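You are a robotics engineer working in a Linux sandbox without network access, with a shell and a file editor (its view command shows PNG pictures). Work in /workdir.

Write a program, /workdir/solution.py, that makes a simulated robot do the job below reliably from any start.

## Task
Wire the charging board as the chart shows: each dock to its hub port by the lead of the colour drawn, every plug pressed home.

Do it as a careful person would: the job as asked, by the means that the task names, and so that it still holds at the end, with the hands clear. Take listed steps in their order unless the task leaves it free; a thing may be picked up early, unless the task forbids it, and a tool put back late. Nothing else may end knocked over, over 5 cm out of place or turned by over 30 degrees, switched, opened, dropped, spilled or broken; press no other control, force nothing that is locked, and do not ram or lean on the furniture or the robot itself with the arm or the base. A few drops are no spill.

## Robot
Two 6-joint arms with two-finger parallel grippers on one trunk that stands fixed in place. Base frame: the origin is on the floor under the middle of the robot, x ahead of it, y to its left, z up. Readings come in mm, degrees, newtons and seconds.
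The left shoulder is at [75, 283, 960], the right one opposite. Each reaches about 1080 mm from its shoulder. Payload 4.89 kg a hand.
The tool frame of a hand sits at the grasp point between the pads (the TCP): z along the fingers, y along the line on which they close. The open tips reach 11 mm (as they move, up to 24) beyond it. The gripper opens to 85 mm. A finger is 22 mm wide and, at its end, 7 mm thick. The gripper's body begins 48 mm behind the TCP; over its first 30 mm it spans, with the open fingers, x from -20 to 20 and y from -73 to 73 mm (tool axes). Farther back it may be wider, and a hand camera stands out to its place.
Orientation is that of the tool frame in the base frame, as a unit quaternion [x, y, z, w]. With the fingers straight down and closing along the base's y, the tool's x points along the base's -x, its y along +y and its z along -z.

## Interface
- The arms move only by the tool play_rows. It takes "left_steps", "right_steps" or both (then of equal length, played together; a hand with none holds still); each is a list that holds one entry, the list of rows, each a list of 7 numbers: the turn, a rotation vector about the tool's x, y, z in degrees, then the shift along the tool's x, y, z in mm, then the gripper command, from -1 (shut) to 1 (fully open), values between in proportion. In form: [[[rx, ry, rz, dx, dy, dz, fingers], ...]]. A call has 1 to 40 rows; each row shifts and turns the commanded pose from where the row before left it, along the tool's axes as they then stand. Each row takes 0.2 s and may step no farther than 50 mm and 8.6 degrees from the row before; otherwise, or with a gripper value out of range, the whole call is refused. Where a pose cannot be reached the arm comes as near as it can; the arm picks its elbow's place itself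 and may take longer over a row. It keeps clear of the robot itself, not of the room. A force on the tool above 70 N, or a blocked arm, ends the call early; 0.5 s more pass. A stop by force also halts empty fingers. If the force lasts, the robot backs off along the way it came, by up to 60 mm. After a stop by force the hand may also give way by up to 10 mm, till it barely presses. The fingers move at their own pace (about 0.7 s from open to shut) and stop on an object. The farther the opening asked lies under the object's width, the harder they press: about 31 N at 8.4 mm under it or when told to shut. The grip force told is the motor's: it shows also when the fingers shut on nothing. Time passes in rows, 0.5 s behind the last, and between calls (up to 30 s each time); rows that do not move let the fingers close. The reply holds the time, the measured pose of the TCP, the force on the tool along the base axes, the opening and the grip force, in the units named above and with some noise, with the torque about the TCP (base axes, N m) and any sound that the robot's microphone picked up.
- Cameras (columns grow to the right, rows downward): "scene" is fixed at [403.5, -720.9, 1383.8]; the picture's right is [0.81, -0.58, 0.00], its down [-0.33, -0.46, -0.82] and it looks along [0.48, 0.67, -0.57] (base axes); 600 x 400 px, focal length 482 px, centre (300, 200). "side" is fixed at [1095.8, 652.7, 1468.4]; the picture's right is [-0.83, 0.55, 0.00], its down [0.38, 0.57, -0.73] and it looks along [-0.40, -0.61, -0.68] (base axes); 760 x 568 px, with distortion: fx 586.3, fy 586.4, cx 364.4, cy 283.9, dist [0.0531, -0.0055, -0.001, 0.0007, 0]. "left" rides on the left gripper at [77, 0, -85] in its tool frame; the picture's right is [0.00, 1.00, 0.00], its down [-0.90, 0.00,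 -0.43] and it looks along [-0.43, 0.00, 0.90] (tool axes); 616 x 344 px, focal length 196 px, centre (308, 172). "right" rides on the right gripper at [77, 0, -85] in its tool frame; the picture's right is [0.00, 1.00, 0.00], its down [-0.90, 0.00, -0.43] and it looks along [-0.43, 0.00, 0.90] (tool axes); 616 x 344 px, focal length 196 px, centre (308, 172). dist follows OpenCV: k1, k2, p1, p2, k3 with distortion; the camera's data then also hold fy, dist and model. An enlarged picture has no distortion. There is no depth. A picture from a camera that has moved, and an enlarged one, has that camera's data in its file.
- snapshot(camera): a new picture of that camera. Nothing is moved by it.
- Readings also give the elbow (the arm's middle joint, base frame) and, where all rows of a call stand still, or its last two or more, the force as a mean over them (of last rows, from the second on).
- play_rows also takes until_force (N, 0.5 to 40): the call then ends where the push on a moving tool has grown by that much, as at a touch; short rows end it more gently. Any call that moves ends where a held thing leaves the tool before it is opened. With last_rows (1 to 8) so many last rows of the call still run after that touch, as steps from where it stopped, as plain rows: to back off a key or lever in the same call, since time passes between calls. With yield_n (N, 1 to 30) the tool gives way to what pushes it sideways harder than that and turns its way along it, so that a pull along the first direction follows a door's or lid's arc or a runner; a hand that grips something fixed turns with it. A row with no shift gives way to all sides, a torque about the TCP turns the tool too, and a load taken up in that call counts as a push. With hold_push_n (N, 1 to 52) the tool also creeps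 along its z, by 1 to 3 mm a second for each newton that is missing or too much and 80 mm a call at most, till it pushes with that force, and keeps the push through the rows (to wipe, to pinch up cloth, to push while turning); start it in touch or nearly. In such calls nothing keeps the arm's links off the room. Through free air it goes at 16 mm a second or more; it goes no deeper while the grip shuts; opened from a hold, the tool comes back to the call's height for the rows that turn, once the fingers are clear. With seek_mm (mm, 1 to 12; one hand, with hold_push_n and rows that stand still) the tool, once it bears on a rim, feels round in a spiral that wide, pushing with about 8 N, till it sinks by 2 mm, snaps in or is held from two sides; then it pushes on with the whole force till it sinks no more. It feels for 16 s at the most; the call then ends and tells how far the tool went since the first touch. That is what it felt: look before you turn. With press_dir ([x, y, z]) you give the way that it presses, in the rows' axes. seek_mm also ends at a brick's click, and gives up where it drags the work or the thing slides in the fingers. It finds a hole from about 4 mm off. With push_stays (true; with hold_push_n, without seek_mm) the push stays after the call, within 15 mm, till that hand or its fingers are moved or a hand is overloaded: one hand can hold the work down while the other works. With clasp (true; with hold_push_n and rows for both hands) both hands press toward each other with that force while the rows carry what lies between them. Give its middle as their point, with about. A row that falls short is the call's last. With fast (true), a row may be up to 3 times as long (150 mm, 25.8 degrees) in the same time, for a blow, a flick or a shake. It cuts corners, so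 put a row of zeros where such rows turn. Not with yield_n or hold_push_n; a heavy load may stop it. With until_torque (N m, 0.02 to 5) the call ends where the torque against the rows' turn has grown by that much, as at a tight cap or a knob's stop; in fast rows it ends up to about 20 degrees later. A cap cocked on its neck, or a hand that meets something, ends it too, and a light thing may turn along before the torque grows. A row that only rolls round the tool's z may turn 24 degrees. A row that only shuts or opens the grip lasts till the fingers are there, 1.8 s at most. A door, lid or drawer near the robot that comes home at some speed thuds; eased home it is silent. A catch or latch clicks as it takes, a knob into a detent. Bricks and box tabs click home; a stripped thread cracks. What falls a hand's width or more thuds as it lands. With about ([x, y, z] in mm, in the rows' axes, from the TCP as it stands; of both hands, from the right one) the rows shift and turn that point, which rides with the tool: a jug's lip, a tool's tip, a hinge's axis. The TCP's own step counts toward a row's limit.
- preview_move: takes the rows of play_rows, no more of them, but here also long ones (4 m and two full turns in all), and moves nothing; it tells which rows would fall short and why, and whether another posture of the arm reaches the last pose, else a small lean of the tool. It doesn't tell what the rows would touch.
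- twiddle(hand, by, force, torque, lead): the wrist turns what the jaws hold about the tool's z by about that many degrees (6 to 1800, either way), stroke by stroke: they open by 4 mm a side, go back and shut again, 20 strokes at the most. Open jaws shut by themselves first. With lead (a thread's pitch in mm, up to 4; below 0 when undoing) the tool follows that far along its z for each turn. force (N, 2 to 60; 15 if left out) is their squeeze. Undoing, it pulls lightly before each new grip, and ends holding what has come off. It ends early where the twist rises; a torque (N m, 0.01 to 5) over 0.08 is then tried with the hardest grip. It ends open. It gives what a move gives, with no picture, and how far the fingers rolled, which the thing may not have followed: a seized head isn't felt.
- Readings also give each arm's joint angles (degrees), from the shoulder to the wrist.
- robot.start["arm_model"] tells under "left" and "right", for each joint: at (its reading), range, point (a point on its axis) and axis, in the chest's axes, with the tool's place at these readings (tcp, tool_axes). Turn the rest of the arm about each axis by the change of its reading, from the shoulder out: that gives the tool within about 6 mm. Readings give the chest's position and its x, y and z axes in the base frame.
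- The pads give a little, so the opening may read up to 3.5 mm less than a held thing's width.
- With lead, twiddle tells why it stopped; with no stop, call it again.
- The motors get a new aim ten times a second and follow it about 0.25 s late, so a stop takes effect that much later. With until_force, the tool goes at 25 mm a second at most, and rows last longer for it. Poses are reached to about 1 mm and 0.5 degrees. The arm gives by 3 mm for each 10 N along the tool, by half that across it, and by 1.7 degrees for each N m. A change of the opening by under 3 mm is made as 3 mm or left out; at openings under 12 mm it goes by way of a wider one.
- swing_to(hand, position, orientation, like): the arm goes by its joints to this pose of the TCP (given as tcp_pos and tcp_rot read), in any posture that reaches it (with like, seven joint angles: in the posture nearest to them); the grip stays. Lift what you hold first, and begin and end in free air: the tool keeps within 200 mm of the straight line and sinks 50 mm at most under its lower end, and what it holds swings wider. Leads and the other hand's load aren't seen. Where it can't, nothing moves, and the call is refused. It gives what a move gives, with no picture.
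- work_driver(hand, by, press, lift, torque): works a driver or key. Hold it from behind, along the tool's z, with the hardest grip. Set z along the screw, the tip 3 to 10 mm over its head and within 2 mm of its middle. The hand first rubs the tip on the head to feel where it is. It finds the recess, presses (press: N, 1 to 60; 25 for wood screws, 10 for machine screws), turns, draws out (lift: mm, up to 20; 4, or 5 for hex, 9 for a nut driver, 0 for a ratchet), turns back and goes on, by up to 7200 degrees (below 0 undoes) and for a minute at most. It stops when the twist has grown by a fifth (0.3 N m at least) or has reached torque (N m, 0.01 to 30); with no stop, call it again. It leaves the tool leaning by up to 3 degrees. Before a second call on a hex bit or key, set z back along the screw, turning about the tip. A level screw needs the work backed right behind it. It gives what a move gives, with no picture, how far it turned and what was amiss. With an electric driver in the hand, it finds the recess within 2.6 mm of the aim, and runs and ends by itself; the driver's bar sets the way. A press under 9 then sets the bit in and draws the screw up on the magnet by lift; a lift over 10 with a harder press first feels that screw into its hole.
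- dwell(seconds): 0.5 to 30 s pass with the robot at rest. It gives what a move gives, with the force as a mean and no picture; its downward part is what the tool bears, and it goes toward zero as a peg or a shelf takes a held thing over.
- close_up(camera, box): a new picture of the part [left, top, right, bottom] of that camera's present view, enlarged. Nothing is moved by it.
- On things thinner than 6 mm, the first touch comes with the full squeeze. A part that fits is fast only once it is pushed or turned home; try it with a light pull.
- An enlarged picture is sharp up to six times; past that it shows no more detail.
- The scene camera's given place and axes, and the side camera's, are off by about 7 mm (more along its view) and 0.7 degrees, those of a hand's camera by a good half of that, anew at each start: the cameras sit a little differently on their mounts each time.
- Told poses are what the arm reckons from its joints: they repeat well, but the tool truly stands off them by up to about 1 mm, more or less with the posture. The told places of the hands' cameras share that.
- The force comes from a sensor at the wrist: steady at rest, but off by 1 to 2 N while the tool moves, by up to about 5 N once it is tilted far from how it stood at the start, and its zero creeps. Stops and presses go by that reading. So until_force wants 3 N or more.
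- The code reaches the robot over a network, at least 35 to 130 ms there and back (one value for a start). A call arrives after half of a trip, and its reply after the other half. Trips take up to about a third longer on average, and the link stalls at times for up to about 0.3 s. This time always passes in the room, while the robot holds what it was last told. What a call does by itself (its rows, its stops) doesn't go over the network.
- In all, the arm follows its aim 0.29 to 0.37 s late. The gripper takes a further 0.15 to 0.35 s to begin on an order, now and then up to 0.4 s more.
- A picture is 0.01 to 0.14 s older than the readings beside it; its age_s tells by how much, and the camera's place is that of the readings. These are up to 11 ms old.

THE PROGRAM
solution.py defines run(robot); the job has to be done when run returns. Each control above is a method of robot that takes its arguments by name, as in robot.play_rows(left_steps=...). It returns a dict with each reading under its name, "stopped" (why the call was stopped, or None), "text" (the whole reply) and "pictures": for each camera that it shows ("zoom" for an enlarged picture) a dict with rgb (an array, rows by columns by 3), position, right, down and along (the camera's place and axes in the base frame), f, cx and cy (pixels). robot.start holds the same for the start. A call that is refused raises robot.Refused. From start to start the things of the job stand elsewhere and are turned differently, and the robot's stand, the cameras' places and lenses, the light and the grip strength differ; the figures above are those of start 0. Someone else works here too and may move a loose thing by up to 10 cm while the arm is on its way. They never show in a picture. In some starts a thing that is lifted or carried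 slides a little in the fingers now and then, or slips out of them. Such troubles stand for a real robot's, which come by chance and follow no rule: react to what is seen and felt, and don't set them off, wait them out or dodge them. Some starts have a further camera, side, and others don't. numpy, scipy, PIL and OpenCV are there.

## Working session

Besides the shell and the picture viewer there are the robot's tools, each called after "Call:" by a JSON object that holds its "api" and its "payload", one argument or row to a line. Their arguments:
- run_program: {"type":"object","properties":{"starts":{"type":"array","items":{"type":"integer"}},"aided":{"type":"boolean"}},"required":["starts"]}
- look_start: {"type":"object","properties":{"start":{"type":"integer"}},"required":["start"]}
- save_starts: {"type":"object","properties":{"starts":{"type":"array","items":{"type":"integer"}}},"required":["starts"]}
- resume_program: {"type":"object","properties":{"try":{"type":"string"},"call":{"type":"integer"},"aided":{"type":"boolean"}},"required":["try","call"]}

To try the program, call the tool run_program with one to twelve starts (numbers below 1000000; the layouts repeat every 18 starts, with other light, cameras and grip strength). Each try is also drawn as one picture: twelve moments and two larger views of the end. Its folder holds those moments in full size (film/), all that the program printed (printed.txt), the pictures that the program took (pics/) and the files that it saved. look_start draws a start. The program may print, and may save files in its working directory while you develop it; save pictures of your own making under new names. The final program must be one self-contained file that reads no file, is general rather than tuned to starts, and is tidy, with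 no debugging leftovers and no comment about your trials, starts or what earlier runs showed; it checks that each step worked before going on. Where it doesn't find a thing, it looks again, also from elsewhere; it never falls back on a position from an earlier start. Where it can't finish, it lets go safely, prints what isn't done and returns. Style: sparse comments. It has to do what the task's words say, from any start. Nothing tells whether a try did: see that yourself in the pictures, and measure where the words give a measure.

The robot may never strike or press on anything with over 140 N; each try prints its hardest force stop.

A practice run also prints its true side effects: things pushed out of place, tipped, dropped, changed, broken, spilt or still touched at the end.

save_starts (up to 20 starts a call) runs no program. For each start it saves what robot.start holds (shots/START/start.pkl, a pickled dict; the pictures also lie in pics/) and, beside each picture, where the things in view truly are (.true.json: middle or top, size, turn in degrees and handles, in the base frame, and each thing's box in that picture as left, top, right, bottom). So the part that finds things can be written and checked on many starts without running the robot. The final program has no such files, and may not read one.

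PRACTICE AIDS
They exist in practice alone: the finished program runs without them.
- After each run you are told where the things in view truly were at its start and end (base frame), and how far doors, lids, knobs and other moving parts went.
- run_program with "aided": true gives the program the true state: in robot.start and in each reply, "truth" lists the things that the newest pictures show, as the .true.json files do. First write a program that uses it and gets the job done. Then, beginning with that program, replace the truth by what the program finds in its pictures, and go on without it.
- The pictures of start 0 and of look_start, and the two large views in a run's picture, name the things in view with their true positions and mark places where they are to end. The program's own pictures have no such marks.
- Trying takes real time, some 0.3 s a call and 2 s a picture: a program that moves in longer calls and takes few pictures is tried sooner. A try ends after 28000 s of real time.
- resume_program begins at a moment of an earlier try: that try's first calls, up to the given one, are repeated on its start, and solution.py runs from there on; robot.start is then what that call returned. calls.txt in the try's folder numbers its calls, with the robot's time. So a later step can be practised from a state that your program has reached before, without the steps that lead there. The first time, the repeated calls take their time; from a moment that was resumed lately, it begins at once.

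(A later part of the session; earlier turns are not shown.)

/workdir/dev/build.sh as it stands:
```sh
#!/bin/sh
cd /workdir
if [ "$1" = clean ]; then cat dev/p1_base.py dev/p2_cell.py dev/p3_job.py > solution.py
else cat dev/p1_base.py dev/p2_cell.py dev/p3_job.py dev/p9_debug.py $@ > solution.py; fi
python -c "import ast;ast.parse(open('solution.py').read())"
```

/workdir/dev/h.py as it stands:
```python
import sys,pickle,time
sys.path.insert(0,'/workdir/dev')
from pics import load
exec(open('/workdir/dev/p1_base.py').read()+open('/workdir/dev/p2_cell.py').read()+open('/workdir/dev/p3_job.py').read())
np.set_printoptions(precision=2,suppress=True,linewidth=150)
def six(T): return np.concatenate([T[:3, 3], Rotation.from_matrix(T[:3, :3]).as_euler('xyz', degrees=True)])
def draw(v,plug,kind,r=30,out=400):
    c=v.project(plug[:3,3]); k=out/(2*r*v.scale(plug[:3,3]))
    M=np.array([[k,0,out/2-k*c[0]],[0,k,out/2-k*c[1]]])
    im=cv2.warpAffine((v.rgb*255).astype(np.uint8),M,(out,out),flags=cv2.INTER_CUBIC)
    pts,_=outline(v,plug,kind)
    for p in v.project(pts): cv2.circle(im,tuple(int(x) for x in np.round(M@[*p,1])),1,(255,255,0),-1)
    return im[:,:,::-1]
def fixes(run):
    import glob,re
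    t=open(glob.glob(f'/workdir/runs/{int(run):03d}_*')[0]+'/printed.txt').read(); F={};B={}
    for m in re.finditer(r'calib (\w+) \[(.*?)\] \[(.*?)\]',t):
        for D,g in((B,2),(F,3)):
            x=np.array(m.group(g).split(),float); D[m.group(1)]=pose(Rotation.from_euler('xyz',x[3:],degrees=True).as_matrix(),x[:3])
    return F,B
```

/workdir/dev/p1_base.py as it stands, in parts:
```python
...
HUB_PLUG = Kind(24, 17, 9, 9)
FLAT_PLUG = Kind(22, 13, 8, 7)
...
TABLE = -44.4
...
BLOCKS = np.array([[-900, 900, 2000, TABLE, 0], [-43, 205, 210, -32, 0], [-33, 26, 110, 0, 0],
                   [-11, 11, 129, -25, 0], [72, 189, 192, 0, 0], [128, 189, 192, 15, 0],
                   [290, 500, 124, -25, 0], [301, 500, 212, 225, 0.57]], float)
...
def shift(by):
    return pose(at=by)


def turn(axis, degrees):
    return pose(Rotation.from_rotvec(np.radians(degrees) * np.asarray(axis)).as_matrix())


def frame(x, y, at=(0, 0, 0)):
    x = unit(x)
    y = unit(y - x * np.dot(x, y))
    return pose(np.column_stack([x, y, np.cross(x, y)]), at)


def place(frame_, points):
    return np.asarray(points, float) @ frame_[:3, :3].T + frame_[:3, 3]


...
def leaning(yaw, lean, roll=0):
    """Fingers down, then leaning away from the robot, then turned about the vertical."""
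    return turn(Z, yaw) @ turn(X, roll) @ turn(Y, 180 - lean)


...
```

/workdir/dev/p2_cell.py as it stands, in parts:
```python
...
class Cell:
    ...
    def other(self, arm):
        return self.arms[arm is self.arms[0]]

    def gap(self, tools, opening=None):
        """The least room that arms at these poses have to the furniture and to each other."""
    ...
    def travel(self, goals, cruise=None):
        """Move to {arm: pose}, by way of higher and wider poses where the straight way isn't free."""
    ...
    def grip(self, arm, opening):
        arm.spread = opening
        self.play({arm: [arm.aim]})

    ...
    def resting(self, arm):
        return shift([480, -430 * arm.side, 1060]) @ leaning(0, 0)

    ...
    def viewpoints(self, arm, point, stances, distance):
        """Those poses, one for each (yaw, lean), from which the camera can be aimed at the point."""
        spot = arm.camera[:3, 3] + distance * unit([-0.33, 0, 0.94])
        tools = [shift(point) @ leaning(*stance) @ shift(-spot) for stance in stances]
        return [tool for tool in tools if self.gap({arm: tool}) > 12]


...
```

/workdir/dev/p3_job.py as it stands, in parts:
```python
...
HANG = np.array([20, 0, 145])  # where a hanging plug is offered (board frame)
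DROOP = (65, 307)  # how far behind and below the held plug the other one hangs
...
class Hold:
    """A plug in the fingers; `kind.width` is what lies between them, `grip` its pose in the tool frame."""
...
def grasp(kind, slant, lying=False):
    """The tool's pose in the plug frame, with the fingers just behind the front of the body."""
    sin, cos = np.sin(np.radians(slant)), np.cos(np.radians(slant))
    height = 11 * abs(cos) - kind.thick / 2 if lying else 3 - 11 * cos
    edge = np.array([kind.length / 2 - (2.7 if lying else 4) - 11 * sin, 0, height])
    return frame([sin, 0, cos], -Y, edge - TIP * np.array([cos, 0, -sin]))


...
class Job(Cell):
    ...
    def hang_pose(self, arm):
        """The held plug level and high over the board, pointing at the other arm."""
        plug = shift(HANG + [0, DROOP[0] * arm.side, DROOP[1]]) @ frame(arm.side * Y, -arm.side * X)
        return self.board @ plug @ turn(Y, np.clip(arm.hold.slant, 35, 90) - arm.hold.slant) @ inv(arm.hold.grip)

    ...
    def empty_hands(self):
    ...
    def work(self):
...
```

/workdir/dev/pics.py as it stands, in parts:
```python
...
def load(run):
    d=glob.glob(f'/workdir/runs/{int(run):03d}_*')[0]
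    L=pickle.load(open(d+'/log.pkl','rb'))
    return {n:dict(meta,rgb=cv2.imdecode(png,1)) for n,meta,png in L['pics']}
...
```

```bash
cd /workdir && cat dev/p3_job.py
```

```text
# ---------------------------------------------------------------- the job

SLANT = 35
HANG = np.array([20, 0, 145])  # where a hanging plug is offered (board frame)
DROOP = (65, 307)  # how far behind and below the held plug the other one hangs
PROBES = ((0, 0), (0, 0), (1.5, 0), (-1.5, 0), (3, 0), (-3, 0), (0.7, 1.3), (-0.7, -1.3), (-0.7, 1.3), (0.7, -1.3))

# how far a plug may be from where it is reckoned (plug frame: three shifts, three turns)
LYING = (2, 2, 0.3, 1, 1, 5)
HANGING = (0.3, 4, 4, 6, 3, 4)
PICKED = (2, 0.3, 0.15, 0.5, 2, 0.7)
LEVELLED = (0.15, 0.3, 3, 0.5, 4, 0.7)
SLID = (1, 0.3, 1.5, 0.5, 5, 0.7)
STANDING = (4, 0.7, 0.2, 3, 2, 2)

LOOSE, STARTED, HOME = "loose", "started", "home"


class End:
    def __init__(self, kind, socket):
        self.kind, self.socket, self.state = kind, socket, LOOSE


class Lead:
    def __init__(self, colour, hub, dock):
        self.colour, self.hub, self.dock = colour, hub, dock
        self.ends = (hub, dock)
        self.spot = None
        self.under = set()
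        self.setbacks = 0

    @property
    def done(self):
        return all(end.state == HOME for end in self.ends)

    def end_with(self, kind):
        return self.hub if kind == HUB_PLUG else self.dock


class Hold:
    """A plug in the fingers; `kind.width` is what lies between them, `grip` its pose in the tool frame."""

    def __init__(self, lead, end, kind, grip):
        self.lead, self.end, self.kind, self.grip = lead, end, kind, grip
        self.doubtful = False

    @property
    def tip(self):
        return place(self.grip, (self.kind.length / 2 + self.kind.metal) * X)

    @property
    def slant(self):
        return np.degrees(np.arctan2(self.grip[0, 0], self.grip[2, 0]))

    @property
    def fit_to_press(self):
        front = place(inv(self.grip), [11, 0, TIP])[0]
        rear = place(self.grip, [5 - self.kind.length / 2, 0, 0])
        return (not self.doubtful and (self.kind == self.end.kind or self.end.kind == ROUND_PLUG)
                and 20 < self.slant < (53 if self.end.kind == HUB_PLUG else 44)
                and front < self.kind.length / 2 - 0.5 and rear[2] < TIP + 1 and abs(rear[0]) < 12)


def grasp(kind, slant, lying=False):
    """The tool's pose in the plug frame, with the fingers just behind the front of the body."""
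    sin, cos = np.sin(np.radians(slant)), np.cos(np.radians(slant))
    height = 11 * abs(cos) - kind.thick / 2 if lying else 3 - 11 * cos
    edge = np.array([kind.length / 2 - (2.7 if lying else 4) - 11 * sin, 0, height])
    return frame([sin, 0, cos], -Y, edge - TIP * np.array([cos, 0, -sin]))


def rolls(seen):
    """The four ways to call a plug's sides width and thickness."""
    edgewise = seen.kind._replace(width=seen.kind.thick, thick=seen.kind.width)
    return [(kind, seen.pose @ turn(X, roll))
            for kind, roll in ((seen.kind, 0), (seen.kind, 180), (edgewise, 90), (edgewise, 270))]


def straightened(plug, share):
    """The pose turned part of the way toward hanging straight down."""
    return frame((1 - share) * plug[:3, 0] - share * Z, plug[:3, 1], plug[:3, 3])


def unrolled(plug):
    return frame(plug[:3, 0], np.cross(Z, plug[:3, 0]), plug[:3, 3])


def seat(arm, end):
    """The pose of a plug that is home, as the arm reckons it."""
    return arm.board @ shift(end.socket + end.kind.length / 2 * Z) @ frame(-Z, -Y)


class Job(Cell):
    def __init__(self, robot):
        super().__init__(robot)
        self.dock_kinds = {}
        self.leads = []

    # ------------------------------------------------------------ board and chart

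    def find_board(self):
        for arm in self.arms:
            board = find_hub(View(self.robot.start["pictures"][arm.name]), self.board[:3, 3])
            if board is not None:
                return board
        for x, y, arm in itertools.product((620, 740, 500), (0, 150), self.arms):
            self.bring(arm, shift([x, -y * arm.side, 1060]) @ leaning(0, 0))
            board = find_hub(self.look(arm, np.array([x, 0, 785]), 400), np.array([x, -y * arm.side, 785]))
            if board is not None:
                return board
        raise Setback("the board is not in sight")

    def calibrate(self, arm):
        """Find the board as this arm reckons it, and how its camera really sits."""
        board, views = self.board, []
        for yaw, lean in ((0, 35), (0, -5), (-80 * arm.side, -40), (60 * arm.side, 25)):
            middle = place(board, [45, -25 * arm.side, 0])
            for tool in self.viewpoints(arm, middle, [(yaw, lean), (yaw / 2, lean)], 240)[:1]:
                self.bring(arm, tool)
                views.append(self.look(arm, middle, 135))
                if arm.board is None:
                    board = find_hub(views[0], board[:3, 3], 80)
                    if board is None:
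                        raise Setback("the hub is not in sight")
                for reach in (12, 4):
                    sightings = [(view, sight_sockets(view, board, reach)) for view in views]
                    if sum(len(found) for _, found in sightings) < 4:
                        raise Setback("the sockets are not in sight")
                    board, arm.fix, error = adjust(sightings, board)
                arm.board = board
        if error > 0.3:
            raise Setback("the pictures of the board disagree")
        self.board, self.blocks = board, BLOCKS
        for _, found in sightings:
            for index, kind, _ in found:
                self.dock_kinds.setdefault(index - len(PORTS), []).append(kind)

    def study_chart(self, arm):
        for x, y, z, lean in ((0, 0, 215, 65), (60, 40, 200, 60), (-60, -40, 240, 60)):
            self.bring(arm, self.board @ shift([x, y, z]) @ leaning(0, lean))
            chart = read_chart(self.look(arm, place(self.board, [380, 0, 90]), 220), arm.board)
            if chart:
                for colour, (port, dock) in chart.items():
                    kind = max((FLAT_PLUG, ROUND_PLUG), key=self.dock_kinds.get(dock, []).count)
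                    self.leads.append(Lead(colour, End(HUB_PLUG, PORTS[port]), End(kind, DOCKS[dock])))
                    print(f"chart: {colour} from dock {dock + 1} to port {port + 1}")
                return

    def prepare(self):
        self.board = self.find_board()
        for arm in self.arms:
            self.calibrate(arm)
            if not self.leads:
                self.study_chart(arm)
        if not self.leads:
            raise Setback("the chart can't be read")

    # ------------------------------------------------------------ finding leads

    def spots(self, view, colour):
        """Where plugs of the colour seem to lie on the table, judged from one picture."""
        level = self.board[2, 3] + TABLE + 4
        pixels = np.moveaxis(np.indices(view.size[::-1])[::-1], 0, -1)
        scale = view.f / ((view.on_level(pixels, level) - view.eye) @ view.pose[:3, 2])
        points = [view.on_level(blob.pixel, level) for blob in thick_blobs(view, colour, scale)]
        local = [place(inv(self.board), point) for point in points]
        return [point for point, (x, y, _) in zip(points, local)
                if -200 < x < (300 if abs(y) < 230 else 420) and abs(y) < 620]

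    def nearer(self, point):
        return self.arms[int(point[1] > 0.5 * self.board[1, 3])]

    def overhead(self, point, distance):
        arm = self.nearer(point)
        stances = [(-90 * arm.side, -20), (-60 * arm.side, -10), (-30 * arm.side, 0), (0, 0), (0, 20)]
        tools = self.viewpoints(arm, point, stances, distance)
        if not tools:
            raise Setback("can't look at that place")
        self.bring(arm, tools[0])
        return arm

    def survey(self):
        """Note where the leads lie beside the board, and which lies under which."""
        for side in (1, -1):
            point = place(self.board, [70, 290 * side, TABLE])
            arm = self.overhead(point, 330)
            view = self.look(arm, point, 190)
            for lead in self.leads:
                spots = [spot for spot in self.spots(view, lead.colour) if self.nearer(spot) is arm]
                if spots:
                    lead.spot = spots[0]
                    lead.under = lying_over(view, lead.colour, view.scale(point))

    def search(self, lead):
        """Look for the lead where it was last seen, then everywhere."""
        places = [place(self.board, [x, y, TABLE])
                  for x, y in itertools.product((-40, 170), (-280, 280, 0, -450, 450))]
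        if lead.spot is not None:
            places = [lead.spot] + sorted(places, key=lambda point: norm(point - lead.spot))
        for point in places:
            try:
                arm = self.overhead(point, 260)
            except Setback:
                continue
            spots = sorted(self.spots(self.look(arm, point, 150), lead.colour), key=lambda spot: norm(spot - point))
            if spots:
                first = spots[lead.setbacks % len(spots)]
                lead.spot = np.mean([spot for spot in spots if norm(spot - first) < 70], axis=0)
                return self.overhead(lead.spot, 240) if norm(lead.spot - point) > 70 else arm
        lead.spot = None
        raise Setback(f"the {lead.colour} lead is not in sight")

    # ------------------------------------------------------------ taking plugs

    def lying_grasps(self, arm, lead, seen, top):
        """(cost, end, kind, plug pose, grasp, opening) for each way to take a lying plug."""
        kind, plug = max(rolls(seen), key=lambda option: option[1][2, 2])
        plug, end = unrolled(plug), lead.end_with(seen.kind)
        clutter = sum(top.mask(colour) for colour in COLOURS)
        for slant, skew, extra in itertools.product((35, 42, 50, 62, 76, 90, 110), (0, -8, 8), (12, 6)):
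            offset = turn(Z, skew) @ grasp(kind, slant, lying=True)
            opening = kind.width + extra + abs(skew) / 4
            gaps = [self.gap({arm: shift(up * Z) @ plug @ offset}, opening) for up in (3, 30, 110)]
            if min(gaps) > 0.7:
                points = place(plug @ offset, finger_points(opening))
                low = points[points[:, 2] < plug[2, 3] + 3]
                crowded = sample(clutter, top.project(low)[None]).mean()
                good = Hold(lead, end, kind, inv(offset)).fit_to_press
                cost = (abs(slant - SLANT) / 10 + abs(skew) / 4 + (12 - extra) / 4 + 10 * (not good) + 60 * crowded
                        + 3 * (end is lead.dock) + 3 * max(2.5 - gaps[0], 0) + 40 * max(0.75 - seen.score, 0))
                yield cost, end, kind, plug, offset, opening

    def pick_up(self, lead):
        arm = self.search(lead)
        top = self.look(arm, lead.spot, 60)
        stances = [(-35 * arm.side, 25), (0, 25), (35 * arm.side, 22), (-90 * arm.side, -58), (0, 42)]
        plugs = []
        for tool in self.viewpoints(arm, lead.spot, stances, 210):
            if unit((tool @ arm.camera)[:3, 3] - lead.spot) @ unit(top.eye - lead.spot) < 0.9:
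                self.bring(arm, tool)
                views = [top, self.look(arm, lead.spot, 55)]
                plugs = find_plugs(views, lead.colour, [end.kind for end in lead.ends], lead.spot, 90)
                if plugs:
                    break
        options = sorted((option for seen in plugs for option in self.lying_grasps(arm, lead, seen, top)),
                         key=lambda option: option[0])
        if not options:
            raise Setback(f"no way to take the {lead.colour} lead")
        _, end, kind, plug, offset, arm.spread = options[0]
        self.bring(arm, shift(25 * Z) @ plug @ offset)
        plug = unrolled(self.confirm(arm, lead, kind, plug, LYING))
        goal = plug @ offset
        touched = self.push(arm, 16.5, 4, self.lower(arm, goal, TIP * Z, [14]))
        above = (arm.tool - goal)[2, 3]
        if above > kind.thick / 2:
            self.glide(arm, shift(30 * Z) @ arm.aim)
            raise Setback("the fingers have met something")
        if touched and abs(above) < 2.5:
            plug = shift(above * Z) @ plug
        self.close_on(arm, lead, end, kind, plug, PICKED)

    def confirm(self, arm, lead, kind, plug, play):
        """A last look, from just before the grasp."""
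        view = self.look(arm, plug[:3, 3], 32)
        plug, score = fit_plug([view], lead.colour, kind, plug, play, WIDE)
        if score < 0.45:
            raise Setback(f"the {lead.colour} plug is not where it was")
        return plug

    def close_on(self, arm, lead, end, kind, plug, play):
        opening = arm.spread
        self.grip(arm, 0)
        if abs(arm.opening - kind.width) > 2.2:
            measured = arm.opening
            self.grip(arm, max(opening, measured + 6))
            self.glide(arm, arm.aim @ shift(-40 * Z))
            raise Setback(f"the fingers have closed to {measured} mm, not on the {lead.colour} plug")
        grip = inv(arm.tool) @ plug
        arm.hold = Hold(lead, end, kind, frame(grip[:3, 0] * [1, 0, 1], -Y, grip[:3, 3] * [1, 0, 1]))
        self.check_grip(arm, play)

    def check_grip(self, arm, play, view=None):
        hold = arm.hold
        plug = arm.tool @ hold.grip
        view = view or self.look(arm, plug[:3, 3], 28)
        plug, score = fit_plug([view], hold.lead.colour, hold.kind, plug, play, WIDE, held=True)
        if score > 0.4:
            hold.grip = inv(arm.tool) @ plug
        else:
            hold.doubtful = True

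    def hang_pose(self, arm):
        """The held plug level and high over the board, pointing at the other arm."""
        plug = shift(HANG + [0, DROOP[0] * arm.side, DROOP[1]]) @ frame(arm.side * Y, -arm.side * X)
        return self.board @ plug @ turn(Y, np.clip(arm.hold.slant, 35, 90) - arm.hold.slant) @ inv(arm.hold.grip)

    def take_hanging(self, holder):
        lead, taker = holder.hold.lead, self.other(holder)
        end = lead.ends[holder.hold.end is lead.hub]
        top, near = self.hang_pose(holder), place(self.board, HANG)
        lead.spot = place(self.board, [*HANG[:2], TABLE])
        taker.spread = end.kind.width + 26
        yaws = ((43, 110), (20, 87), (60, -7))[lead.setbacks % 3]
        first, second = (self.viewpoints(taker, near, [(yaw * taker.side, lean) for lean in (54, 44, 34)], 200)[0]
                         for yaw in yaws)
        self.travel({holder: top, taker: first}, {holder: 360, taker: CRUISE})
        self.wait(3.5)
        views = [self.look(taker, near, 50)]
        self.travel({taker: second})
        views.append(self.look(taker, near, 50))
        plugs = find_plugs(views, lead.colour, [end.kind], near, 100)
        if not plugs:
            raise Setback(f"the loose {lead.colour} plug is not in sight")
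        options = []
        for (kind, plug), upright in itertools.product(rolls(plugs[0]), (0, 0.5, 1)):
            goal = straightened(plug, upright) @ grasp(kind, SLANT)
            if (kind == end.kind or end.kind == ROUND_PLUG) and self.gap({holder: holder.aim, taker: goal}) > 10:
                options.append((abs(angles(goal)[0] - 65 * taker.side) + 60 * upright, kind, plug, upright))
        if not options:
            raise Setback(f"the loose {lead.colour} plug hangs the wrong way round")
        _, kind, plug, upright = min(options, key=lambda option: option[0])
        offset = grasp(kind, SLANT)
        self.travel({taker: straightened(plug, upright) @ shift([-20, 0, 25]) @ offset})
        plug = self.confirm(taker, lead, kind, plug, HANGING)
        self.glide(taker, straightened(plug, upright) @ offset, step=12)
        self.close_on(taker, lead, end, kind, plug, LEVELLED)

    def take_standing(self, arm, lead, end):
        """Grip a plug that stands in its socket."""
        arm.spread = end.kind.width + 13
        offset = grasp(end.kind, SLANT)
        self.approach(arm, end, seat(arm, end) @ offset @ shift(-35 * Z))
        plug, score = fit_plug([self.look(arm, seat(arm, end)[:3, 3], 32)], lead.colour, end.kind, seat(arm, end),
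                               STANDING, WIDE)
        if score < 0.3:
            end.state = LOOSE
            raise Setback(f"the {lead.colour} plug is not in its socket")
        plug = shift(np.clip((plug - seat(arm, end))[2, 3], 0, end.kind.metal) * Z) @ seat(arm, end)
        self.glide(arm, plug @ offset, step=12)
        self.close_on(arm, lead, end, end.kind, plug, SLID)

    def let_go(self, arm):
        width, arm.hold = arm.hold.kind.width, None
        self.grip(arm, width + 13)
        self.glide(arm, arm.aim @ shift(-90 * Z), step=30)

    def let_hang(self, arm):
        """Give up a poor grip so that the plug hangs from the other hand."""
        keeper = self.other(arm)
        low = shift(place(self.board, HANG + 25 * Z)) @ leaning(60 * arm.side, 35) @ shift(-arm.hold.grip[:3, 3])
        self.travel({keeper: self.hang_pose(keeper), arm: low})
        self.let_go(arm)

    def lay_down(self, arm):
        lead = arm.hold.lead
        if all(end.state == LOOSE for end in lead.ends):
            stance = leaning(-90 * arm.side, 0)
            self.travel({arm: self.board @ shift([90, -430 * arm.side, 330]) @ stance}, {arm: 360})
            self.glide(arm, self.board @ shift([90, -290 * arm.side, TABLE + 55]) @ stance, step=25)
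            lead.spot = place(self.board, [90, -290 * arm.side, TABLE])
        self.let_go(arm)

    # ------------------------------------------------------------ plugging

    def approach(self, arm, end, goal):
        """Go to a socket; the other hand keeps clear, but near enough if it holds the same lead."""
        other = self.other(arm)
        if not other.hold:
            return self.bring(arm, goal)
        aside = shift(place(self.board, end.socket + [-30, -215 * other.side, 125]))
        self.travel({arm: goal, other: aside @ leaning(20 * other.side, 35) @ shift(-other.hold.grip[:3, 3])})

    def plug_in(self, arm):
        hold = arm.hold
        end, home = hold.end, seat(arm, hold.end)
        self.approach(arm, end, shift((end.kind.metal + 14) * Z) @ home @ inv(hold.grip))
        view = self.look(arm, place(arm.board, end.socket + 28 * Z), 34)
        self.check_grip(arm, SLID, view)
        spot, score = find_socket(view, arm.board, end.socket, end.kind, 3, 0.15)
        if score > 0.9:
            home = shift((spot - end.socket) * [0.6, 1, 0]) @ home
        for count, probe in enumerate(PROBES):
            if not hold.fit_to_press:
                break
            touch = shift([*probe, end.kind.metal]) @ home @ inv(hold.grip)
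            self.push(arm, 22, 11, 0.7 * self.lower(arm, touch, hold.tip, [9, 4]))
            height = place(inv(arm.board) @ arm.tool, hold.tip)[2]
            if (count == 0 or height < -1.8) and self.press_home(arm):
                return self.let_go(arm)
            if count == 0 or height < -1.8:
                # the tip stands on the rim, which tells how far it reaches
                hold.grip = hold.grip @ shift(place(inv(arm.board) @ arm.tool, hold.tip)[2] * X)
                self.check_grip(arm, LEVELLED)
        hold.doubtful = True
        self.glide(arm, shift(30 * Z) @ arm.aim)
        raise Setback(f"the {hold.lead.colour} plug needs a new grip")

    def press_home(self, arm):
        """Press the held plug on; True if it then stands in its socket."""
        hold, start = arm.hold, arm.tool[2, 3]
        for force in (22, 28, 34):
            before = arm.tool[2, 3]
            self.push(arm, 24, force, (arm.tool - arm.aim)[:3, 3] * [1, 1, 0])
            if "snap" in self.heard:
                hold.end.state = HOME
                return True
            if before - arm.tool[2, 3] < 0.8:
                break
        if start - arm.tool[2, 3] > 1.5 or hold.end.state == STARTED:
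            view = self.look(arm, seat(arm, hold.end)[:3, 3], 30)
            hold.end.state = self.state_in(view, arm, hold.lead, hold.end) or LOOSE
        return hold.end.state != LOOSE

    @staticmethod
    def state_in(view, arm, lead, end):
        """How the picture shows the plug at its socket; None if it doesn't show it."""
        home = seat(arm, end)
        plug, score = fit_plug([view], lead.colour, end.kind, home, STANDING, WIDE, held=bool(arm.hold))
        if score < 0.45:
            return None
        proud = (plug - home)[2, 3]
        return HOME if proud < 1 else STARTED if proud < end.kind.metal - 2.5 else LOOSE

    def free_arm(self, end):
        arm = self.nearer(place(self.board, end.socket))
        return self.other(arm) if arm.hold else arm

    def press_again(self, lead, end):
        arm = self.free_arm(end)
        self.take_standing(arm, lead, end)
        if self.press_home(arm):
            self.let_go(arm)
        if end.state != HOME:
            raise Setback(f"the {lead.colour} plug is not home")

    def unplug(self, lead, end):
        """Take a plug out again, so that the other end of its lead can be taken hanging."""
        arm = self.free_arm(end)
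        self.take_standing(arm, lead, end)
        end.state = LOOSE
        self.glide(arm, shift(18 * Z) @ arm.aim, step=5)
        self.check_grip(arm, (4, *SLID[1:]))

    def step(self, lead):
        holders = [arm for arm in self.arms if arm.hold]
        poor = [arm for arm in holders if not arm.hold.fit_to_press]
        started = [end for end in lead.ends if end.state == STARTED]
        home = [end for end in lead.ends if end.state == HOME]
        if len(holders) == 2 and poor:
            self.let_hang(poor[0])
        elif len(holders) == 2:
            self.plug_in(next(arm for arm in holders if arm.hold.end is lead.dock))
        elif started:
            self.press_again(lead, started[0])
        elif home and holders and not poor:
            self.plug_in(holders[0])
        elif home:
            self.unplug(lead, home[0])
        elif holders:
            self.take_hanging(holders[0])
        else:
            self.pick_up(lead)

    def wire(self, lead):
        limit = lead.setbacks + 7
        for _ in range(25):
            if lead.done or lead.setbacks >= limit:
                break
            try:
                self.step(lead)
            except Setback as setback:
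                print(setback)
                lead.setbacks += 1
        self.empty_hands()

    def empty_hands(self):
        for arm in self.arms:
            try:
                if arm.hold:
                    self.let_hang(arm) if self.other(arm).hold else self.lay_down(arm)
            except Setback:
                arm.hold = None
                self.grip(arm, 40)

    def inspect(self):
        """Look at every plug that should be home, from elsewhere if it doesn't show."""
        unsure = [(lead, end) for lead in self.leads for end in lead.ends if end.state != LOOSE]
        for yaw, lean, distance in ((0, 35, 230), (25, 30, 190), (-25, 38, 190), (0, 20, 170)):
            seen_from_here = []
            for _, target in list(unsure):
                if target in seen_from_here:
                    continue
                group = [(lead, end) for lead, end in unsure if end not in seen_from_here
                         and end.socket[0] == target.socket[0] and norm(end.socket - target.socket) < 100]
                seen_from_here += [end for _, end in group]
                point = place(self.board, np.mean([end.socket for _, end in group], axis=0) + 15 * Z)
                arm = self.nearer(point)
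                for tool in self.viewpoints(arm, point, [(yaw, lean)], distance):
                    self.bring(arm, tool)
                    view = self.look(arm, point, 62 if len(group) > 1 else 35)
                    for lead, end in group:
                        state = self.state_in(view, arm, lead, end)
                        if state:
                            end.state = HOME if state == HOME else STARTED
                            unsure.remove((lead, end))
        for _, end in unsure:
            end.state = STARTED

    def work(self):
        self.prepare()
        self.survey()
        for _ in range(4):
            waiting = [lead for lead in self.leads if not lead.done]
            while waiting:
                colours = {lead.colour for lead in waiting}
                lead = min(waiting, key=lambda lead: (len(lead.under & colours), ORDER.index(lead.colour)))
                waiting.remove(lead)
                self.wire(lead)
            self.inspect()
            if all(lead.done for lead in self.leads):
                break
        self.travel({arm: self.resting(arm) for arm in self.arms})


ORDER = ("red", "purple", "green", "blue", "orange")


def run(robot):
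    Job(robot).work()
```

View /workdir/start0/pics/000_scene.png

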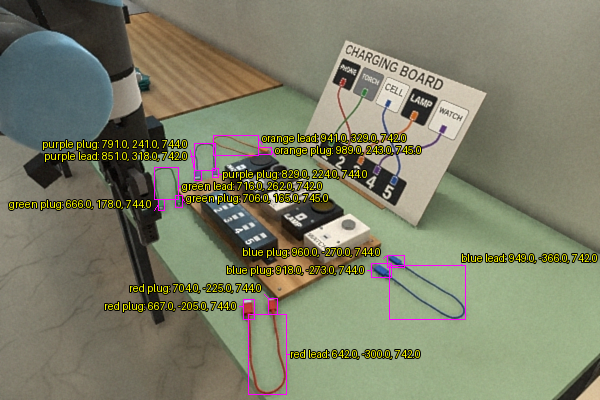

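```bash
cd /workdir && cat dev/t6.py; cat dev/pics.py; tail -60 runs/010_start0/printed.txt; ls runs/010_start0; ls shots
```

```text
import sys,pickle,time,json,glob
exec(open('dev/p1_base.py').read()+open('dev/p2_cell.py').read())
np.set_printoptions(precision=1,suppress=True,linewidth=150)
class R: pass
def grasp(kind,slant,lying=True):
    s=np.radians(slant)
    z=np.array([np.cos(s),0,-np.sin(s)]); x=np.array([np.sin(s),0,np.cos(s)])
    m=np.array([kind.length/2-2.4-11*np.sin(s),0,1-kind.thick/2+11*abs(np.cos(s))])
    return frame(x,-Y,m-TIP*z)
for i in range(18):
    r=R(); r.start=pickle.load(open(f'shots/{i}/start.pkl','rb'))
    c=Cell(r); c.blocks=BLOCKS
    T={}
    for f in glob.glob(f'shots/{i}/pics/*.true.json'):
        for t in json.load(open(f))['things']:
            if 'plug' in t['name']: T[(t['name'],t['size'][0])]=t
    b=None
    for h in('right','left'):
        v=View(r.start['pictures'][h]); b=find_hub(v,np.array([700,0,780.]))
        if b is not None: break
    b=adjust([(v,sight_sockets(v,b,14))],b)[0]; b[:3,3]=v.eye+(b[:3,3]-v.eye)*(784.4-v.eye[2])/(b[2,3]-v.eye[2]); c.board=b
    print(i,b[:3,3])
    for (n,w),t in sorted(T.items()):
        kind={17:HUB_PLUG,13:FLAT_PLUG,11:ROUND_PLUG}[w]
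        arm=c.arms[0 if n[0] in 'rb' else 1]; arm.spread=w+12
        ya=np.radians(t['yaw']); a=np.array([-np.sin(ya),np.cos(ya),0])
        P=frame(a,np.cross(Z,a),[*t['centre'][:2],740+kind.thick/2])
        ok=[s for s in (35,42,50,60,75,90,105,120) if c.gap({arm:P@grasp(kind,s)})>0.5]
        if 35 not in ok:
            arm.spread=w+6
            print('   ',n,w,place(inv(b),t['centre']),t['yaw'],ok,[s for s in (35,42,50,60,75,90,105,120) if c.gap({arm:P@grasp(kind,s)})>0.5])
import sys,pickle,cv2,numpy as np,glob
def load(run):
    d=glob.glob(f'/workdir/runs/{int(run):03d}_*')[0]
    L=pickle.load(open(d+'/log.pkl','rb'))
    return {n:dict(meta,rgb=cv2.imdecode(png,1)) for n,meta,png in L['pics']}
if __name__=='__main__':
    P=load(sys.argv[1]); cols=int(sys.argv[2]); sc=float(sys.argv[3])
    ns=[]
    for a in sys.argv[4:]:
        lo,hi=(a.split('-')+[a])[:2]; ns+=[n for n in P if int(lo)<=n<=int(hi)]
    ims=[]
    for n in ns:
        im=cv2.resize(P[n]['rgb'][:,:,::-1],(int(616*sc),int(344*sc)),interpolation=cv2.INTER_AREA).copy(); cv2.putText(im,str(n),(3,14),0,0.5,(0,255,255),1); ims.append(im)
    while len(ims)%cols: ims.append(ims[0]*0)
    cv2.imwrite('/workdir/v/m.png',np.vstack([np.hstack(ims[i:i+cols]) for i in range(0,len(ims),cols)]))
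[51 100s] == plug_in right red
[53 104s]   fit red 17 moved [-0.71 -0.15 -0.12  0.    0.02  0.21] score 0.85
[53 104s]    right open 16.8 grip [-5.81  0.25 24.43] slant 35.1 front 9.3 fit True
[53 104s]   socket [ 0. 42.  0.] off [0.43 0.36 0.  ] score 0.96
[56 107s]   push 11 True nudge [-0.39  0.6   0.  ] tool [745.3  31.8 822. ] err [-0.28 -1.02  0.  ] F [-0.6, -1.4, 1.3] tip [-0.2  -0.25  0.11]
[59 111s]   push 11 True nudge [-0.11 -0.83  0.  ] tool [748.   31.7 818.3] err [ 0.74 -0.73  0.  ] F [0.5, -0.7, 0.7] tip [ 2.5  -0.11 -3.59]
[60 113s]   push 24 True nudge 0 tool [747.6  32.  814.7] err [ 0.34 -0.43  0.  ] F [0.3, -1.1, -1.9] tip [ 2.41  0.03 -7.03]
[61 116s]    ~ heard: snap
[61 116s]   push 30 True nudge 0 tool [747.3  32.  811.4] err [ 0.04 -0.43  0.  ] F [-0.8, -1.0, 2.7] tip [ 2.91  0.15 -9.91]
[63 118s] == pick_up  purple
[63 118s] == search  purple
[68 125s] find_plugs [(13, array([828.51, 223.63, 743.92]), array([   4.2 ,   -1.25, -115.02]), array([-0.42, -0.91,  0.02]), 0.88), (17, array([790.55, 241.73, 745.95]), array([ 158.01,    0.1 , -115.07]), array([-0.42, -0.91, -0.  ]), 0.77)] [(17.0, [791.0, 241.0, 744.0], 155.0, 90), (13.0, [829.0, 224.0, 744.0], 155.0, 90)]
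[70 130s]   fit purple 17 moved [-0.43 -0.09 -0.01  0.    0.    0.01] score 0.87
[72 133s]   push 4 True nudge [-0.18  0.8   0.  ] tool [797.2 257.6 762.4] err [-0.45 -0.7   0.  ] F [-1.7, 0.2, 1.0] 
[74 135s]   fit purple 17 moved [-0.33 -0.06 -0.   -0.    0.01  0.09] score 0.54
[74 135s]    left open 16.8 grip [-4.37  0.06 23.13] slant 34.9 front 9.5 fit True
[74 135s] == take_hanging left purple
[79 146s] find_plugs [(13, array([790.67,  -6.37, 887.17]), array([-130.76,   87.68,  -39.15]), array([ 0.03, -0.03, -1.  ]), 0.67)] [(17.0, [782.0, -76.0, 1192.0], 179.0, 90), (13.0, [790.0, -10.0, 890.0], -14.0, 2)]
[81 148s]   fit purple 13 moved [-0.07 -0.49 -1.17  1.14  0.24  0.07] score 0.90
[84 150s]   fit purple 13 moved [ 0.02  0.05  2.56 -0.   -0.31 -0.07] score 0.70
[84 150s]    right open 13.2 grip [ 5.51 -0.05 18.33] slant 35.6 front 7.8 fit True
[84 150s] == plug_in right purple
[86 156s]   fit purple 13 moved [ 0.47 -0.05  0.01  0.    0.    0.05] score 0.68
[86 156s]    right open 13.2 grip [ 5.79 -0.   18.71] slant 35.6 front 7.3 fit True
[86 156s]   socket [ 101. -160.    0.] off [0.81 0.37 0.  ] score 0.97
[89 160s]   push 11 True nudge [-0.55 -0.07 -0.  ] tool [ 858.6 -170.1  818. ] err [ 0.33 -0.68  0.  ] F [-0.3, -1.1, 2.2] tip [-0.31 -0.26 -2.87]
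[90 162s]   push 24 True nudge 0 tool [ 858.6 -170.1  818. ] err [ 0.33 -0.68  0.  ] F [0.0, -1.1, 4.0] tip [-0.31 -0.26 -2.87]
[91 164s]   push 30 True nudge 0 tool [ 859.2 -170.   815.9] err [ 0.93 -0.58  0.  ] F [-0.5, -1.1, 1.5] tip [ 0.52 -0.1  -4.93]
[92 167s]   push 36 False nudge 0 tool [ 860.4 -170.   812.7] err [0. 0. 0.] F [1.1, -1.9, 35.3] tip [ 2.34  0.12 -8.01]
[94 170s] == plug_in left purple
[95 174s]    ~ heard: thud
[96 174s]   fit purple 17 moved [ 1.08 -0.11  0.02  0.   -0.05  0.16] score 0.61
[96 174s]    left open 16.8 grip [-3.74  0.17 24.01] slant 35.0 front 8.4 fit True
[96 174s]   socket [  0. -42.   0.] off [0.14 0.13 0.  ] score 0.95
[99 178s]   push 11 True nudge [-0.07  0.59  0.  ] tool [746.6 -52.3 818.5] err [-1.22 -0.1   0.  ] F [0.5, -1.1, -0.2] tip [ 0.3  -0.19 -3.73]
[100 181s]    ~ heard: snap
[100 181s]   push 24 True nudge 0 tool [746.5 -52.2 813.3] err [-1.32 -0.    0.  ] F [1.8, -0.7, 2.3] tip [ 0.62 -0.15 -8.75]
[102 184s] == pick_up  green
[102 184s] == search  green
[107 191s] find_plugs [(17, array([665.  , 178.39, 744.53]), array([ 177.62,   -0.71, -108.38]), array([-0.32, -0.95,  0.01]), 0.86), (11, array([705.2 , 165.35, 744.51]), array([   8.13,   -0.7 , -108.74]), array([-0.32, -0.95,  0.01]), 0.79)] [(17.0, [666.0, 178.0, 744.0], 162.0, 90), (11.0, [706.0, 165.0, 745.0], 162.0, 90)]
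[109 195s]   fit green 17 moved [-0.33  0.08 -0.01  0.   -0.    0.22] score 0.97
[111 198s]   push 4 True nudge [-0.87 -0.66  0.  ] tool [670.4 195.2 762.4] err [0.73 0.85 0.  ] F [-2.0, 0.5, 1.3] 
[113 200s]   fit green 17 moved [-0.32 -0.13 -0.    0.    0.02  0.18] score 0.69
[113 200s]    left open 16.8 grip [-5.45  0.13 24.5 ] slant 35.2 front 9.1 fit True
[113 200s] == take_hanging left green
[118 211s] find_plugs [(11, array([788.49,  -7.08, 886.03]), array([ 83.88,  86.18, -76.39]), array([ 0.02, -0.06, -1.  ]), 0.66)] [(17.0, [782.0, -77.0, 1193.0], 179.0, 89), (11.0, [788.0, -11.0, 887.0], -13.0, 3)]
[120 214s]   fit green 11 moved [-0.08  4.56 -2.04  1.23  0.56 -1.85] score 0.79
[124 219s] !! setback the green plug is not in the fingers
the green plug is not in the fingers
[124 219s] == take_hanging left green
[129 227s] find_plugs [(11, array([791.21, -15.31, 888.64]), array([ 78.22,  83.66, -85.01]), array([ 0.01, -0.11, -0.99]), 0.64)] [(17.0, [782.0, -77.0, 1193.0], 179.0, 89), (11.0, [791.0, -14.0, 887.0], -13.0, 3)]
[131 230s]   fit green 11 moved [ 0.05 -1.54  1.42 -0.08  0.25 -3.23] score 0.73
[135 235s] !! setback the green plug is not in the fingers
the green plug is not in the fingers
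[135 235s] == take_hanging left green
[140 242s] find_plugs [(11, array([791.  , -15.63, 888.22]), array([120.59,  87.83, -50.48]), array([ 0.02, -0.03, -1.  ]), 0.7)] [(17.0, [782.0, -77.0, 1193.0], 179.0, 90), (11.0, [791.0, -15.0, 887.0], -13.0, 3)]
[142 244s]   fit green 10 moved [-0.03  0.04 -0.27 -0.13  0.17 -0.27] score 0.34
[142 244s] !! setback the green plug is not where it was
the green plug is not where it was
[143 244s] END pics 48 cpu 29
calls.txt
film
film.png
log.pkl
pics
printed.txt
solution.py
0
1
10
11
12
13
14
15
16
17
2
3
4
5
6
7
8
9
```

```bash
cd /workdir && python - <<'E'
import re
p='dev/p3_job.py'; s=open(p).read()
old=s[s.index('    def hang_pose'):s.index('    def take_hanging')]
new='''    def hang_pose(self, arm):
        """High over the board and pointing at the other arm, so that the loose plug hangs at HANG."""
        rise = np.radians(arm.hold.slant - SLANT)
        at = HANG + [0, DROOP[0] * np.cos(rise) * arm.side, DROOP[1] + 30 * np.sin(rise)]
        return self.board @ shift(at) @ leaning(90 * arm.side, 90 - SLANT) @ shift(-arm.hold.grip[:3, 3])

'''
s=s.replace(old,new)
s=s.replace('''

ORDER = ("red", "purple", "green", "blue", "orange")
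''','')
s=s.replace('''SLANT = 35
''','''ORDER = ("red", "purple", "green", "blue", "orange")
SLANT = 35
''',1)
open(p,'w').write(s)
E
tail -22 dev/p3_job.py
cat > dev/t10.py <<'E'
exec(open('dev/h.py').read())
class R: pass
r=R(); r.start=pickle.load(open('shots/0/start.pkl','rb'))
J=Job(r); J.blocks=BLOCKS
for bx,by in itertools.product((550,660,780),(-120,0,110)):
    J.board=shift([bx,by,784.4])
    out=[]
    for arm in J.arms:
        arm.spread=0
        for sl in (35,60,90,110):
            arm.hold=Hold(None,None,HUB_PLUG,inv(grasp(HUB_PLUG,sl,True)))
            out.append(J.gap({arm:J.hang_pose(arm)})>0)
        stance = leaning(-90 * arm.side, 0)
        out.append(('lay',J.gap({arm:J.board @ shift([90, -430 * arm.side, 330]) @ stance})>0,J.gap({arm:J.board @ shift([90, -290 * arm.side, TABLE + 55]) @ stance})>0))
    print(bx,by,[x if isinstance(x,tuple) else int(x) for x in out])
E
python dev/t10.py | sed 's/np.True_/1/g;s/np.False_/0/g'
```

```text
                            unsure.remove((lead, end))
        for _, end in unsure:
            end.state = STARTED

    def work(self):
        self.prepare()
        self.survey()
        for _ in range(4):
            waiting = [lead for lead in self.leads if not lead.done]
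            while waiting:
                colours = {lead.colour for lead in waiting}
                lead = min(waiting, key=lambda lead: (len(lead.under & colours), ORDER.index(lead.colour)))
                waiting.remove(lead)
                self.wire(lead)
            self.inspect()
            if all(lead.done for lead in self.leads):
                break
        self.travel({arm: self.resting(arm) for arm in self.arms})


def run(robot):
    Job(robot).work()
550 -120 [1, 1, 1, 1, ('lay', 1, 1), 1, 1, 1, 1, ('lay', 1, 1)]
550 0 [1, 1, 1, 1, ('lay', 1, 1), 1, 1, 1, 1, ('lay', 1, 1)]
550 110 [1, 1, 1, 1, ('lay', 1, 1), 1, 1, 1, 1, ('lay', 1, 1)]
660 -120 [1, 1, 1, 1, ('lay', 1, 1), 1, 1, 1, 1, ('lay', 1, 1)]
660 0 [1, 1, 1, 1, ('lay', 1, 1), 1, 1, 1, 1, ('lay', 1, 1)]
660 110 [1, 1, 1, 1, ('lay', 1, 1), 1, 1, 1, 1, ('lay', 1, 1)]
780 -120 [1, 1, 1, 1, ('lay', 1, 1), 0, 0, 0, 0, ('lay', 1, 1)]
780 0 [1, 1, 1, 1, ('lay', 1, 1), 1, 1, 1, 1, ('lay', 1, 1)]
780 110 [0, 0, 0, 0, ('lay', 1, 1), 1, 1, 1, 1, ('lay', 1, 1)]
```

```bash
cd /workdir && python - <<'E'
p='dev/p3_job.py'; s=open(p).read()
s=s.replace('''HANG = np.array([20, 0, 145])  # where a hanging plug is offered (board frame)
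''','')
s=s.replace('''    def hang_pose(self, arm):
        """High over the board and pointing at the other arm, so that the loose plug hangs at HANG."""
        rise = np.radians(arm.hold.slant - SLANT)
        at = HANG + [0, DROOP[0] * np.cos(rise) * arm.side, DROOP[1] + 30 * np.sin(rise)]
        return self.board @ shift(at) @ leaning(90 * arm.side, 90 - SLANT) @ shift(-arm.hold.grip[:3, 3])
''','''    @property
    def handover(self):
        """Where a hanging plug is offered: over the hub, in easy reach of both arms."""
        return np.array([min(self.board[0, 3] + 20, 700), 0, self.board[2, 3] + 145])

    def hang_pose(self, arm):
        rise = np.radians(arm.hold.slant - SLANT)
        at = self.handover + [0, DROOP[0] * np.cos(rise) * arm.side, DROOP[1] + 30 * np.sin(rise)]
        return shift(at) @ leaning(90 * arm.side, 90 - SLANT) @ shift(-arm.hold.grip[:3, 3])
''')
s=s.replace('''        top, near = self.hang_pose(holder), place(self.board, HANG)
        lead.spot = place(self.board, [*HANG[:2], TABLE])
''','''        top, near = self.hang_pose(holder), self.handover
        lead.spot = near - (145 - TABLE) * Z
''')
s=s.replace("low = shift(place(self.board, HANG + 25 * Z)) @","low = shift(self.handover + 25 * Z) @")
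s=s.replace('''        self.travel({arm: self.resting(arm) for arm in self.arms})


def run(robot):
    Job(robot).work()''','''
    def finish(self):
        self.empty_hands()
        try:
            self.travel({arm: self.resting(arm) for arm in self.arms})
        except Setback as setback:
            print(setback)
        for lead in self.leads:
            if not lead.done:
                print(f"not done: the {lead.colour} lead (hub plug {lead.hub.state}, dock plug {lead.dock.state})")
        if not self.leads:
            print("not done: no lead is wired")
        elif all(lead.done for lead in self.leads):
            print("all leads are home")


def run(robot):
    job = Job(robot)
    try:
        job.work()
    except (Setback, robot.Refused) as trouble:
        print(trouble)
    job.finish()''')
open(p,'w').write(s)
E
grep -n HANG\\b dev/p3_job.py
cat > dev/t10.py <<'E'
exec(open('dev/h.py').read())
class R: pass
r=R(); r.start=pickle.load(open('shots/0/start.pkl','rb'))
J=Job(r); J.blocks=BLOCKS
for bx,by in itertools.product((550,660,780),(-120,110)):
    J.board=shift([bx,by,784.4])
    out=[]
    for arm in J.arms:
        arm.spread=0
        for sl in (35,60,90,110):
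            arm.hold=Hold(None,None,HUB_PLUG,inv(grasp(HUB_PLUG,sl,True)))
            out.append(int(J.gap({arm:J.hang_pose(arm)})>0))
        t=J.other(arm); t.spread=40
        out.append([len(J.viewpoints(t,J.handover,[(y*t.side,l) for l in (54,44,34)],200)) for y in (43,110,20,87,60,-7)])
        out.append([y for y in range(-30,181,15) if J.gap({arm:J.hang_pose(arm),t:shift(J.handover)@turn(Z,y*t.side)@frame(-Z,-Y)@grasp(FLAT_PLUG,35)})<=10])
    print(bx,by,out)
E
python dev/t10.py; dev/build.sh
```

```text
550 -120 [1, 1, 1, 1, [3, 3, 3, 3, 3, 3], [180], 1, 1, 1, 1, [3, 3, 3, 3, 3, 3], [180]]
550 110 [1, 1, 1, 1, [3, 3, 3, 3, 3, 3], [180], 1, 1, 1, 1, [3, 3, 3, 3, 3, 3], [180]]
660 -120 [1, 1, 1, 1, [3, 3, 3, 3, 3, 3], [180], 1, 1, 1, 1, [3, 3, 3, 3, 3, 3], [180]]
660 110 [1, 1, 1, 1, [3, 3, 3, 3, 3, 3], [180], 1, 1, 1, 1, [3, 3, 3, 3, 3, 3], [180]]
780 -120 [1, 1, 1, 1, [3, 3, 3, 3, 3, 3], [180], 1, 1, 1, 1, [3, 3, 3, 3, 3, 3], [180]]
780 110 [1, 1, 1, 1, [3, 3, 3, 3, 3, 3], [180], 1, 1, 1, 1, [3, 3, 3, 3, 3, 3], [180]]
```

Call:
{"api": "run_program", "payload": {
  "starts": [0],
  "aided": true
}}

```text
start 0: the program ran to its end; ended at 1142 s after 567 calls; force stops 1, the hardest at 70 N; side effects: none; picture: runs/011_start0/film.png
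truly, at the start (base frame, mm): red lead middle [642.0, -300.0, 742.0]; red plug middle [667.0, -205.0, 744.0], turned -27.0 degrees; red plug middle [704.0, -225.0, 744.0], turned -27.0 degrees; green lead middle [716.0, 262.0, 742.0]; green plug middle [666.0, 178.0, 744.0], turned 162.0 degrees; green plug middle [706.0, 165.0, 745.0], turned 162.0 degrees; blue lead middle [949.0, -366.0, 742.0]; blue plug middle [918.0, -273.0, 744.0], turned 6.0 degrees; blue plug middle [960.0, -270.0, 744.0], turned 6.0 degrees; orange lead middle [941.0, 329.0, 742.0]; orange plug middle [948.0, 231.0, 744.0], turned -163.0 degrees; orange plug middle [989.0, 243.0, 745.0], turned -163.0 degrees; purple lead middle [851.0, 318.0, 742.0]; purple plug middle [791.0, 241.0, 744.0], turned 155.0 degrees; purple plug middle [829.0, 224.0, 744.0], turned 155.0 degrees
truly, at the end (base frame, mm): red lead middle [854.0, -368.0, 758.0]; red plug middle [876.0, -434.0, 749.0], turned -63.0 degrees; red plug middle [877.0, -321.0, 748.0], turned 53.0 degrees; green lead middle [812.0, 317.0, 745.0]; green plug middle [858.0, 333.0, 750.0], turned -114.0 degrees; green plug middle [810.0, 440.0, 745.0], turned -17.0 degrees; blue lead middle [949.0, -366.0, 742.0]; blue plug middle [920.0, -273.0, 744.0], turned 5.0 degrees; blue plug middle [960.0, -270.0, 744.0], turned 6.0 degrees; orange lead middle [815.0, 305.0, 757.0]; orange plug middle [826.0, 400.0, 751.0], turned 134.0 degrees; orange plug middle [838.0, 283.0, 747.0], turned 130.0 degrees; purple lead middle [840.0, 337.0, 760.0]; purple plug middle [864.0, 414.0, 749.0], turned -135.0 degrees; purple plug middle [868.0, 283.0, 748.0], turned 96.0 degrees
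97s] == take_hanging right blue
[545 1097s] !! setback no free way for the arms
no free way for the arms
[545 1097s] == take_hanging right blue
[545 1097s] !! setback no free way for the arms
no free way for the arms
[545 1097s] == take_hanging right blue
[545 1097s] !! setback no free way for the arms
no free way for the arms
[545 1097s] == take_hanging right blue
[545 1097s] !! setback no free way for the arms
no free way for the arms
[545 1097s] == lay_down right blue
[545 1097s] !! setback no free way for the arms
[546 1101s] == pick_up  orange
[558 1123s] find_plugs [(17, array([826.77, 400.13, 750.62]), -29, array([0.2 , 0.98]), 0.8)] [(17.0, [827.0, 400.0, 751.0], 133.0, 101), (11.0, [838.0, 283.0, 747.0], 130.0, 90)]
[560 1127s]   fit orange 9 moved [ 0.31  0.2  -0.   -0.05  0.05 -0.59] score 0.95
[562 1130s]   push 4 False nudge [2.06 3.   0.  ] tool [836.7 388.9 765.4] err [-1.99 -3.37  2.02] F [-0.1, 0.1, 1.5] 
[564 1132s]   fit orange 9 moved [ 0.69  0.02 -0.   -0.   -0.09 -0.02] score 0.78
[564 1132s]    left open 8.9 31.1 grip [ 3.17 -0.02 21.52] slant 62.3 front 8.1 fit False
[564 1132s] == take_hanging left orange
[564 1132s] !! setback no free way for the arms
no free way for the arms
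[564 1132s] == take_hanging left orange
[564 1132s] !! setback no free way for the arms
no free way for the arms
[564 1132s] == take_hanging left orange
[564 1132s] !! setback no free way for the arms
no free way for the arms
[564 1132s] == take_hanging left orange
[564 1132s] !! setback no free way for the arms
no free way for the arms
[564 1132s] == take_hanging left orange
[564 1132s] !! setback no free way for the arms
no free way for the arms
[564 1132s] == take_hanging left orange
[564 1132s] !! setback no free way for the arms
no free way for the arms
[564 1132s] == take_hanging left orange
[564 1132s] !! setback no free way for the arms
no free way for the arms
[564 1132s] == lay_down left orange
[564 1132s] !! setback no free way for the arms
[565 1138s] == inspect
[565 1138s] inspected [('red', 'loose', 'loose'), ('orange', 'loose', 'loose'), ('green', 'loose', 'loose'), ('blue', 'loose', 'loose'), ('purple', 'loose', 'loose')]
not done: the red lead (hub plug loose, dock plug loose)
not done: the orange lead (hub plug loose, dock plug loose)
not done: the green lead (hub plug loose, dock plug loose)
not done: the blue lead (hub plug loose, dock plug loose)
not done: the purple lead (hub plug loose, dock plug loose)
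[567 1142s] END pics 224 cpu 116
```

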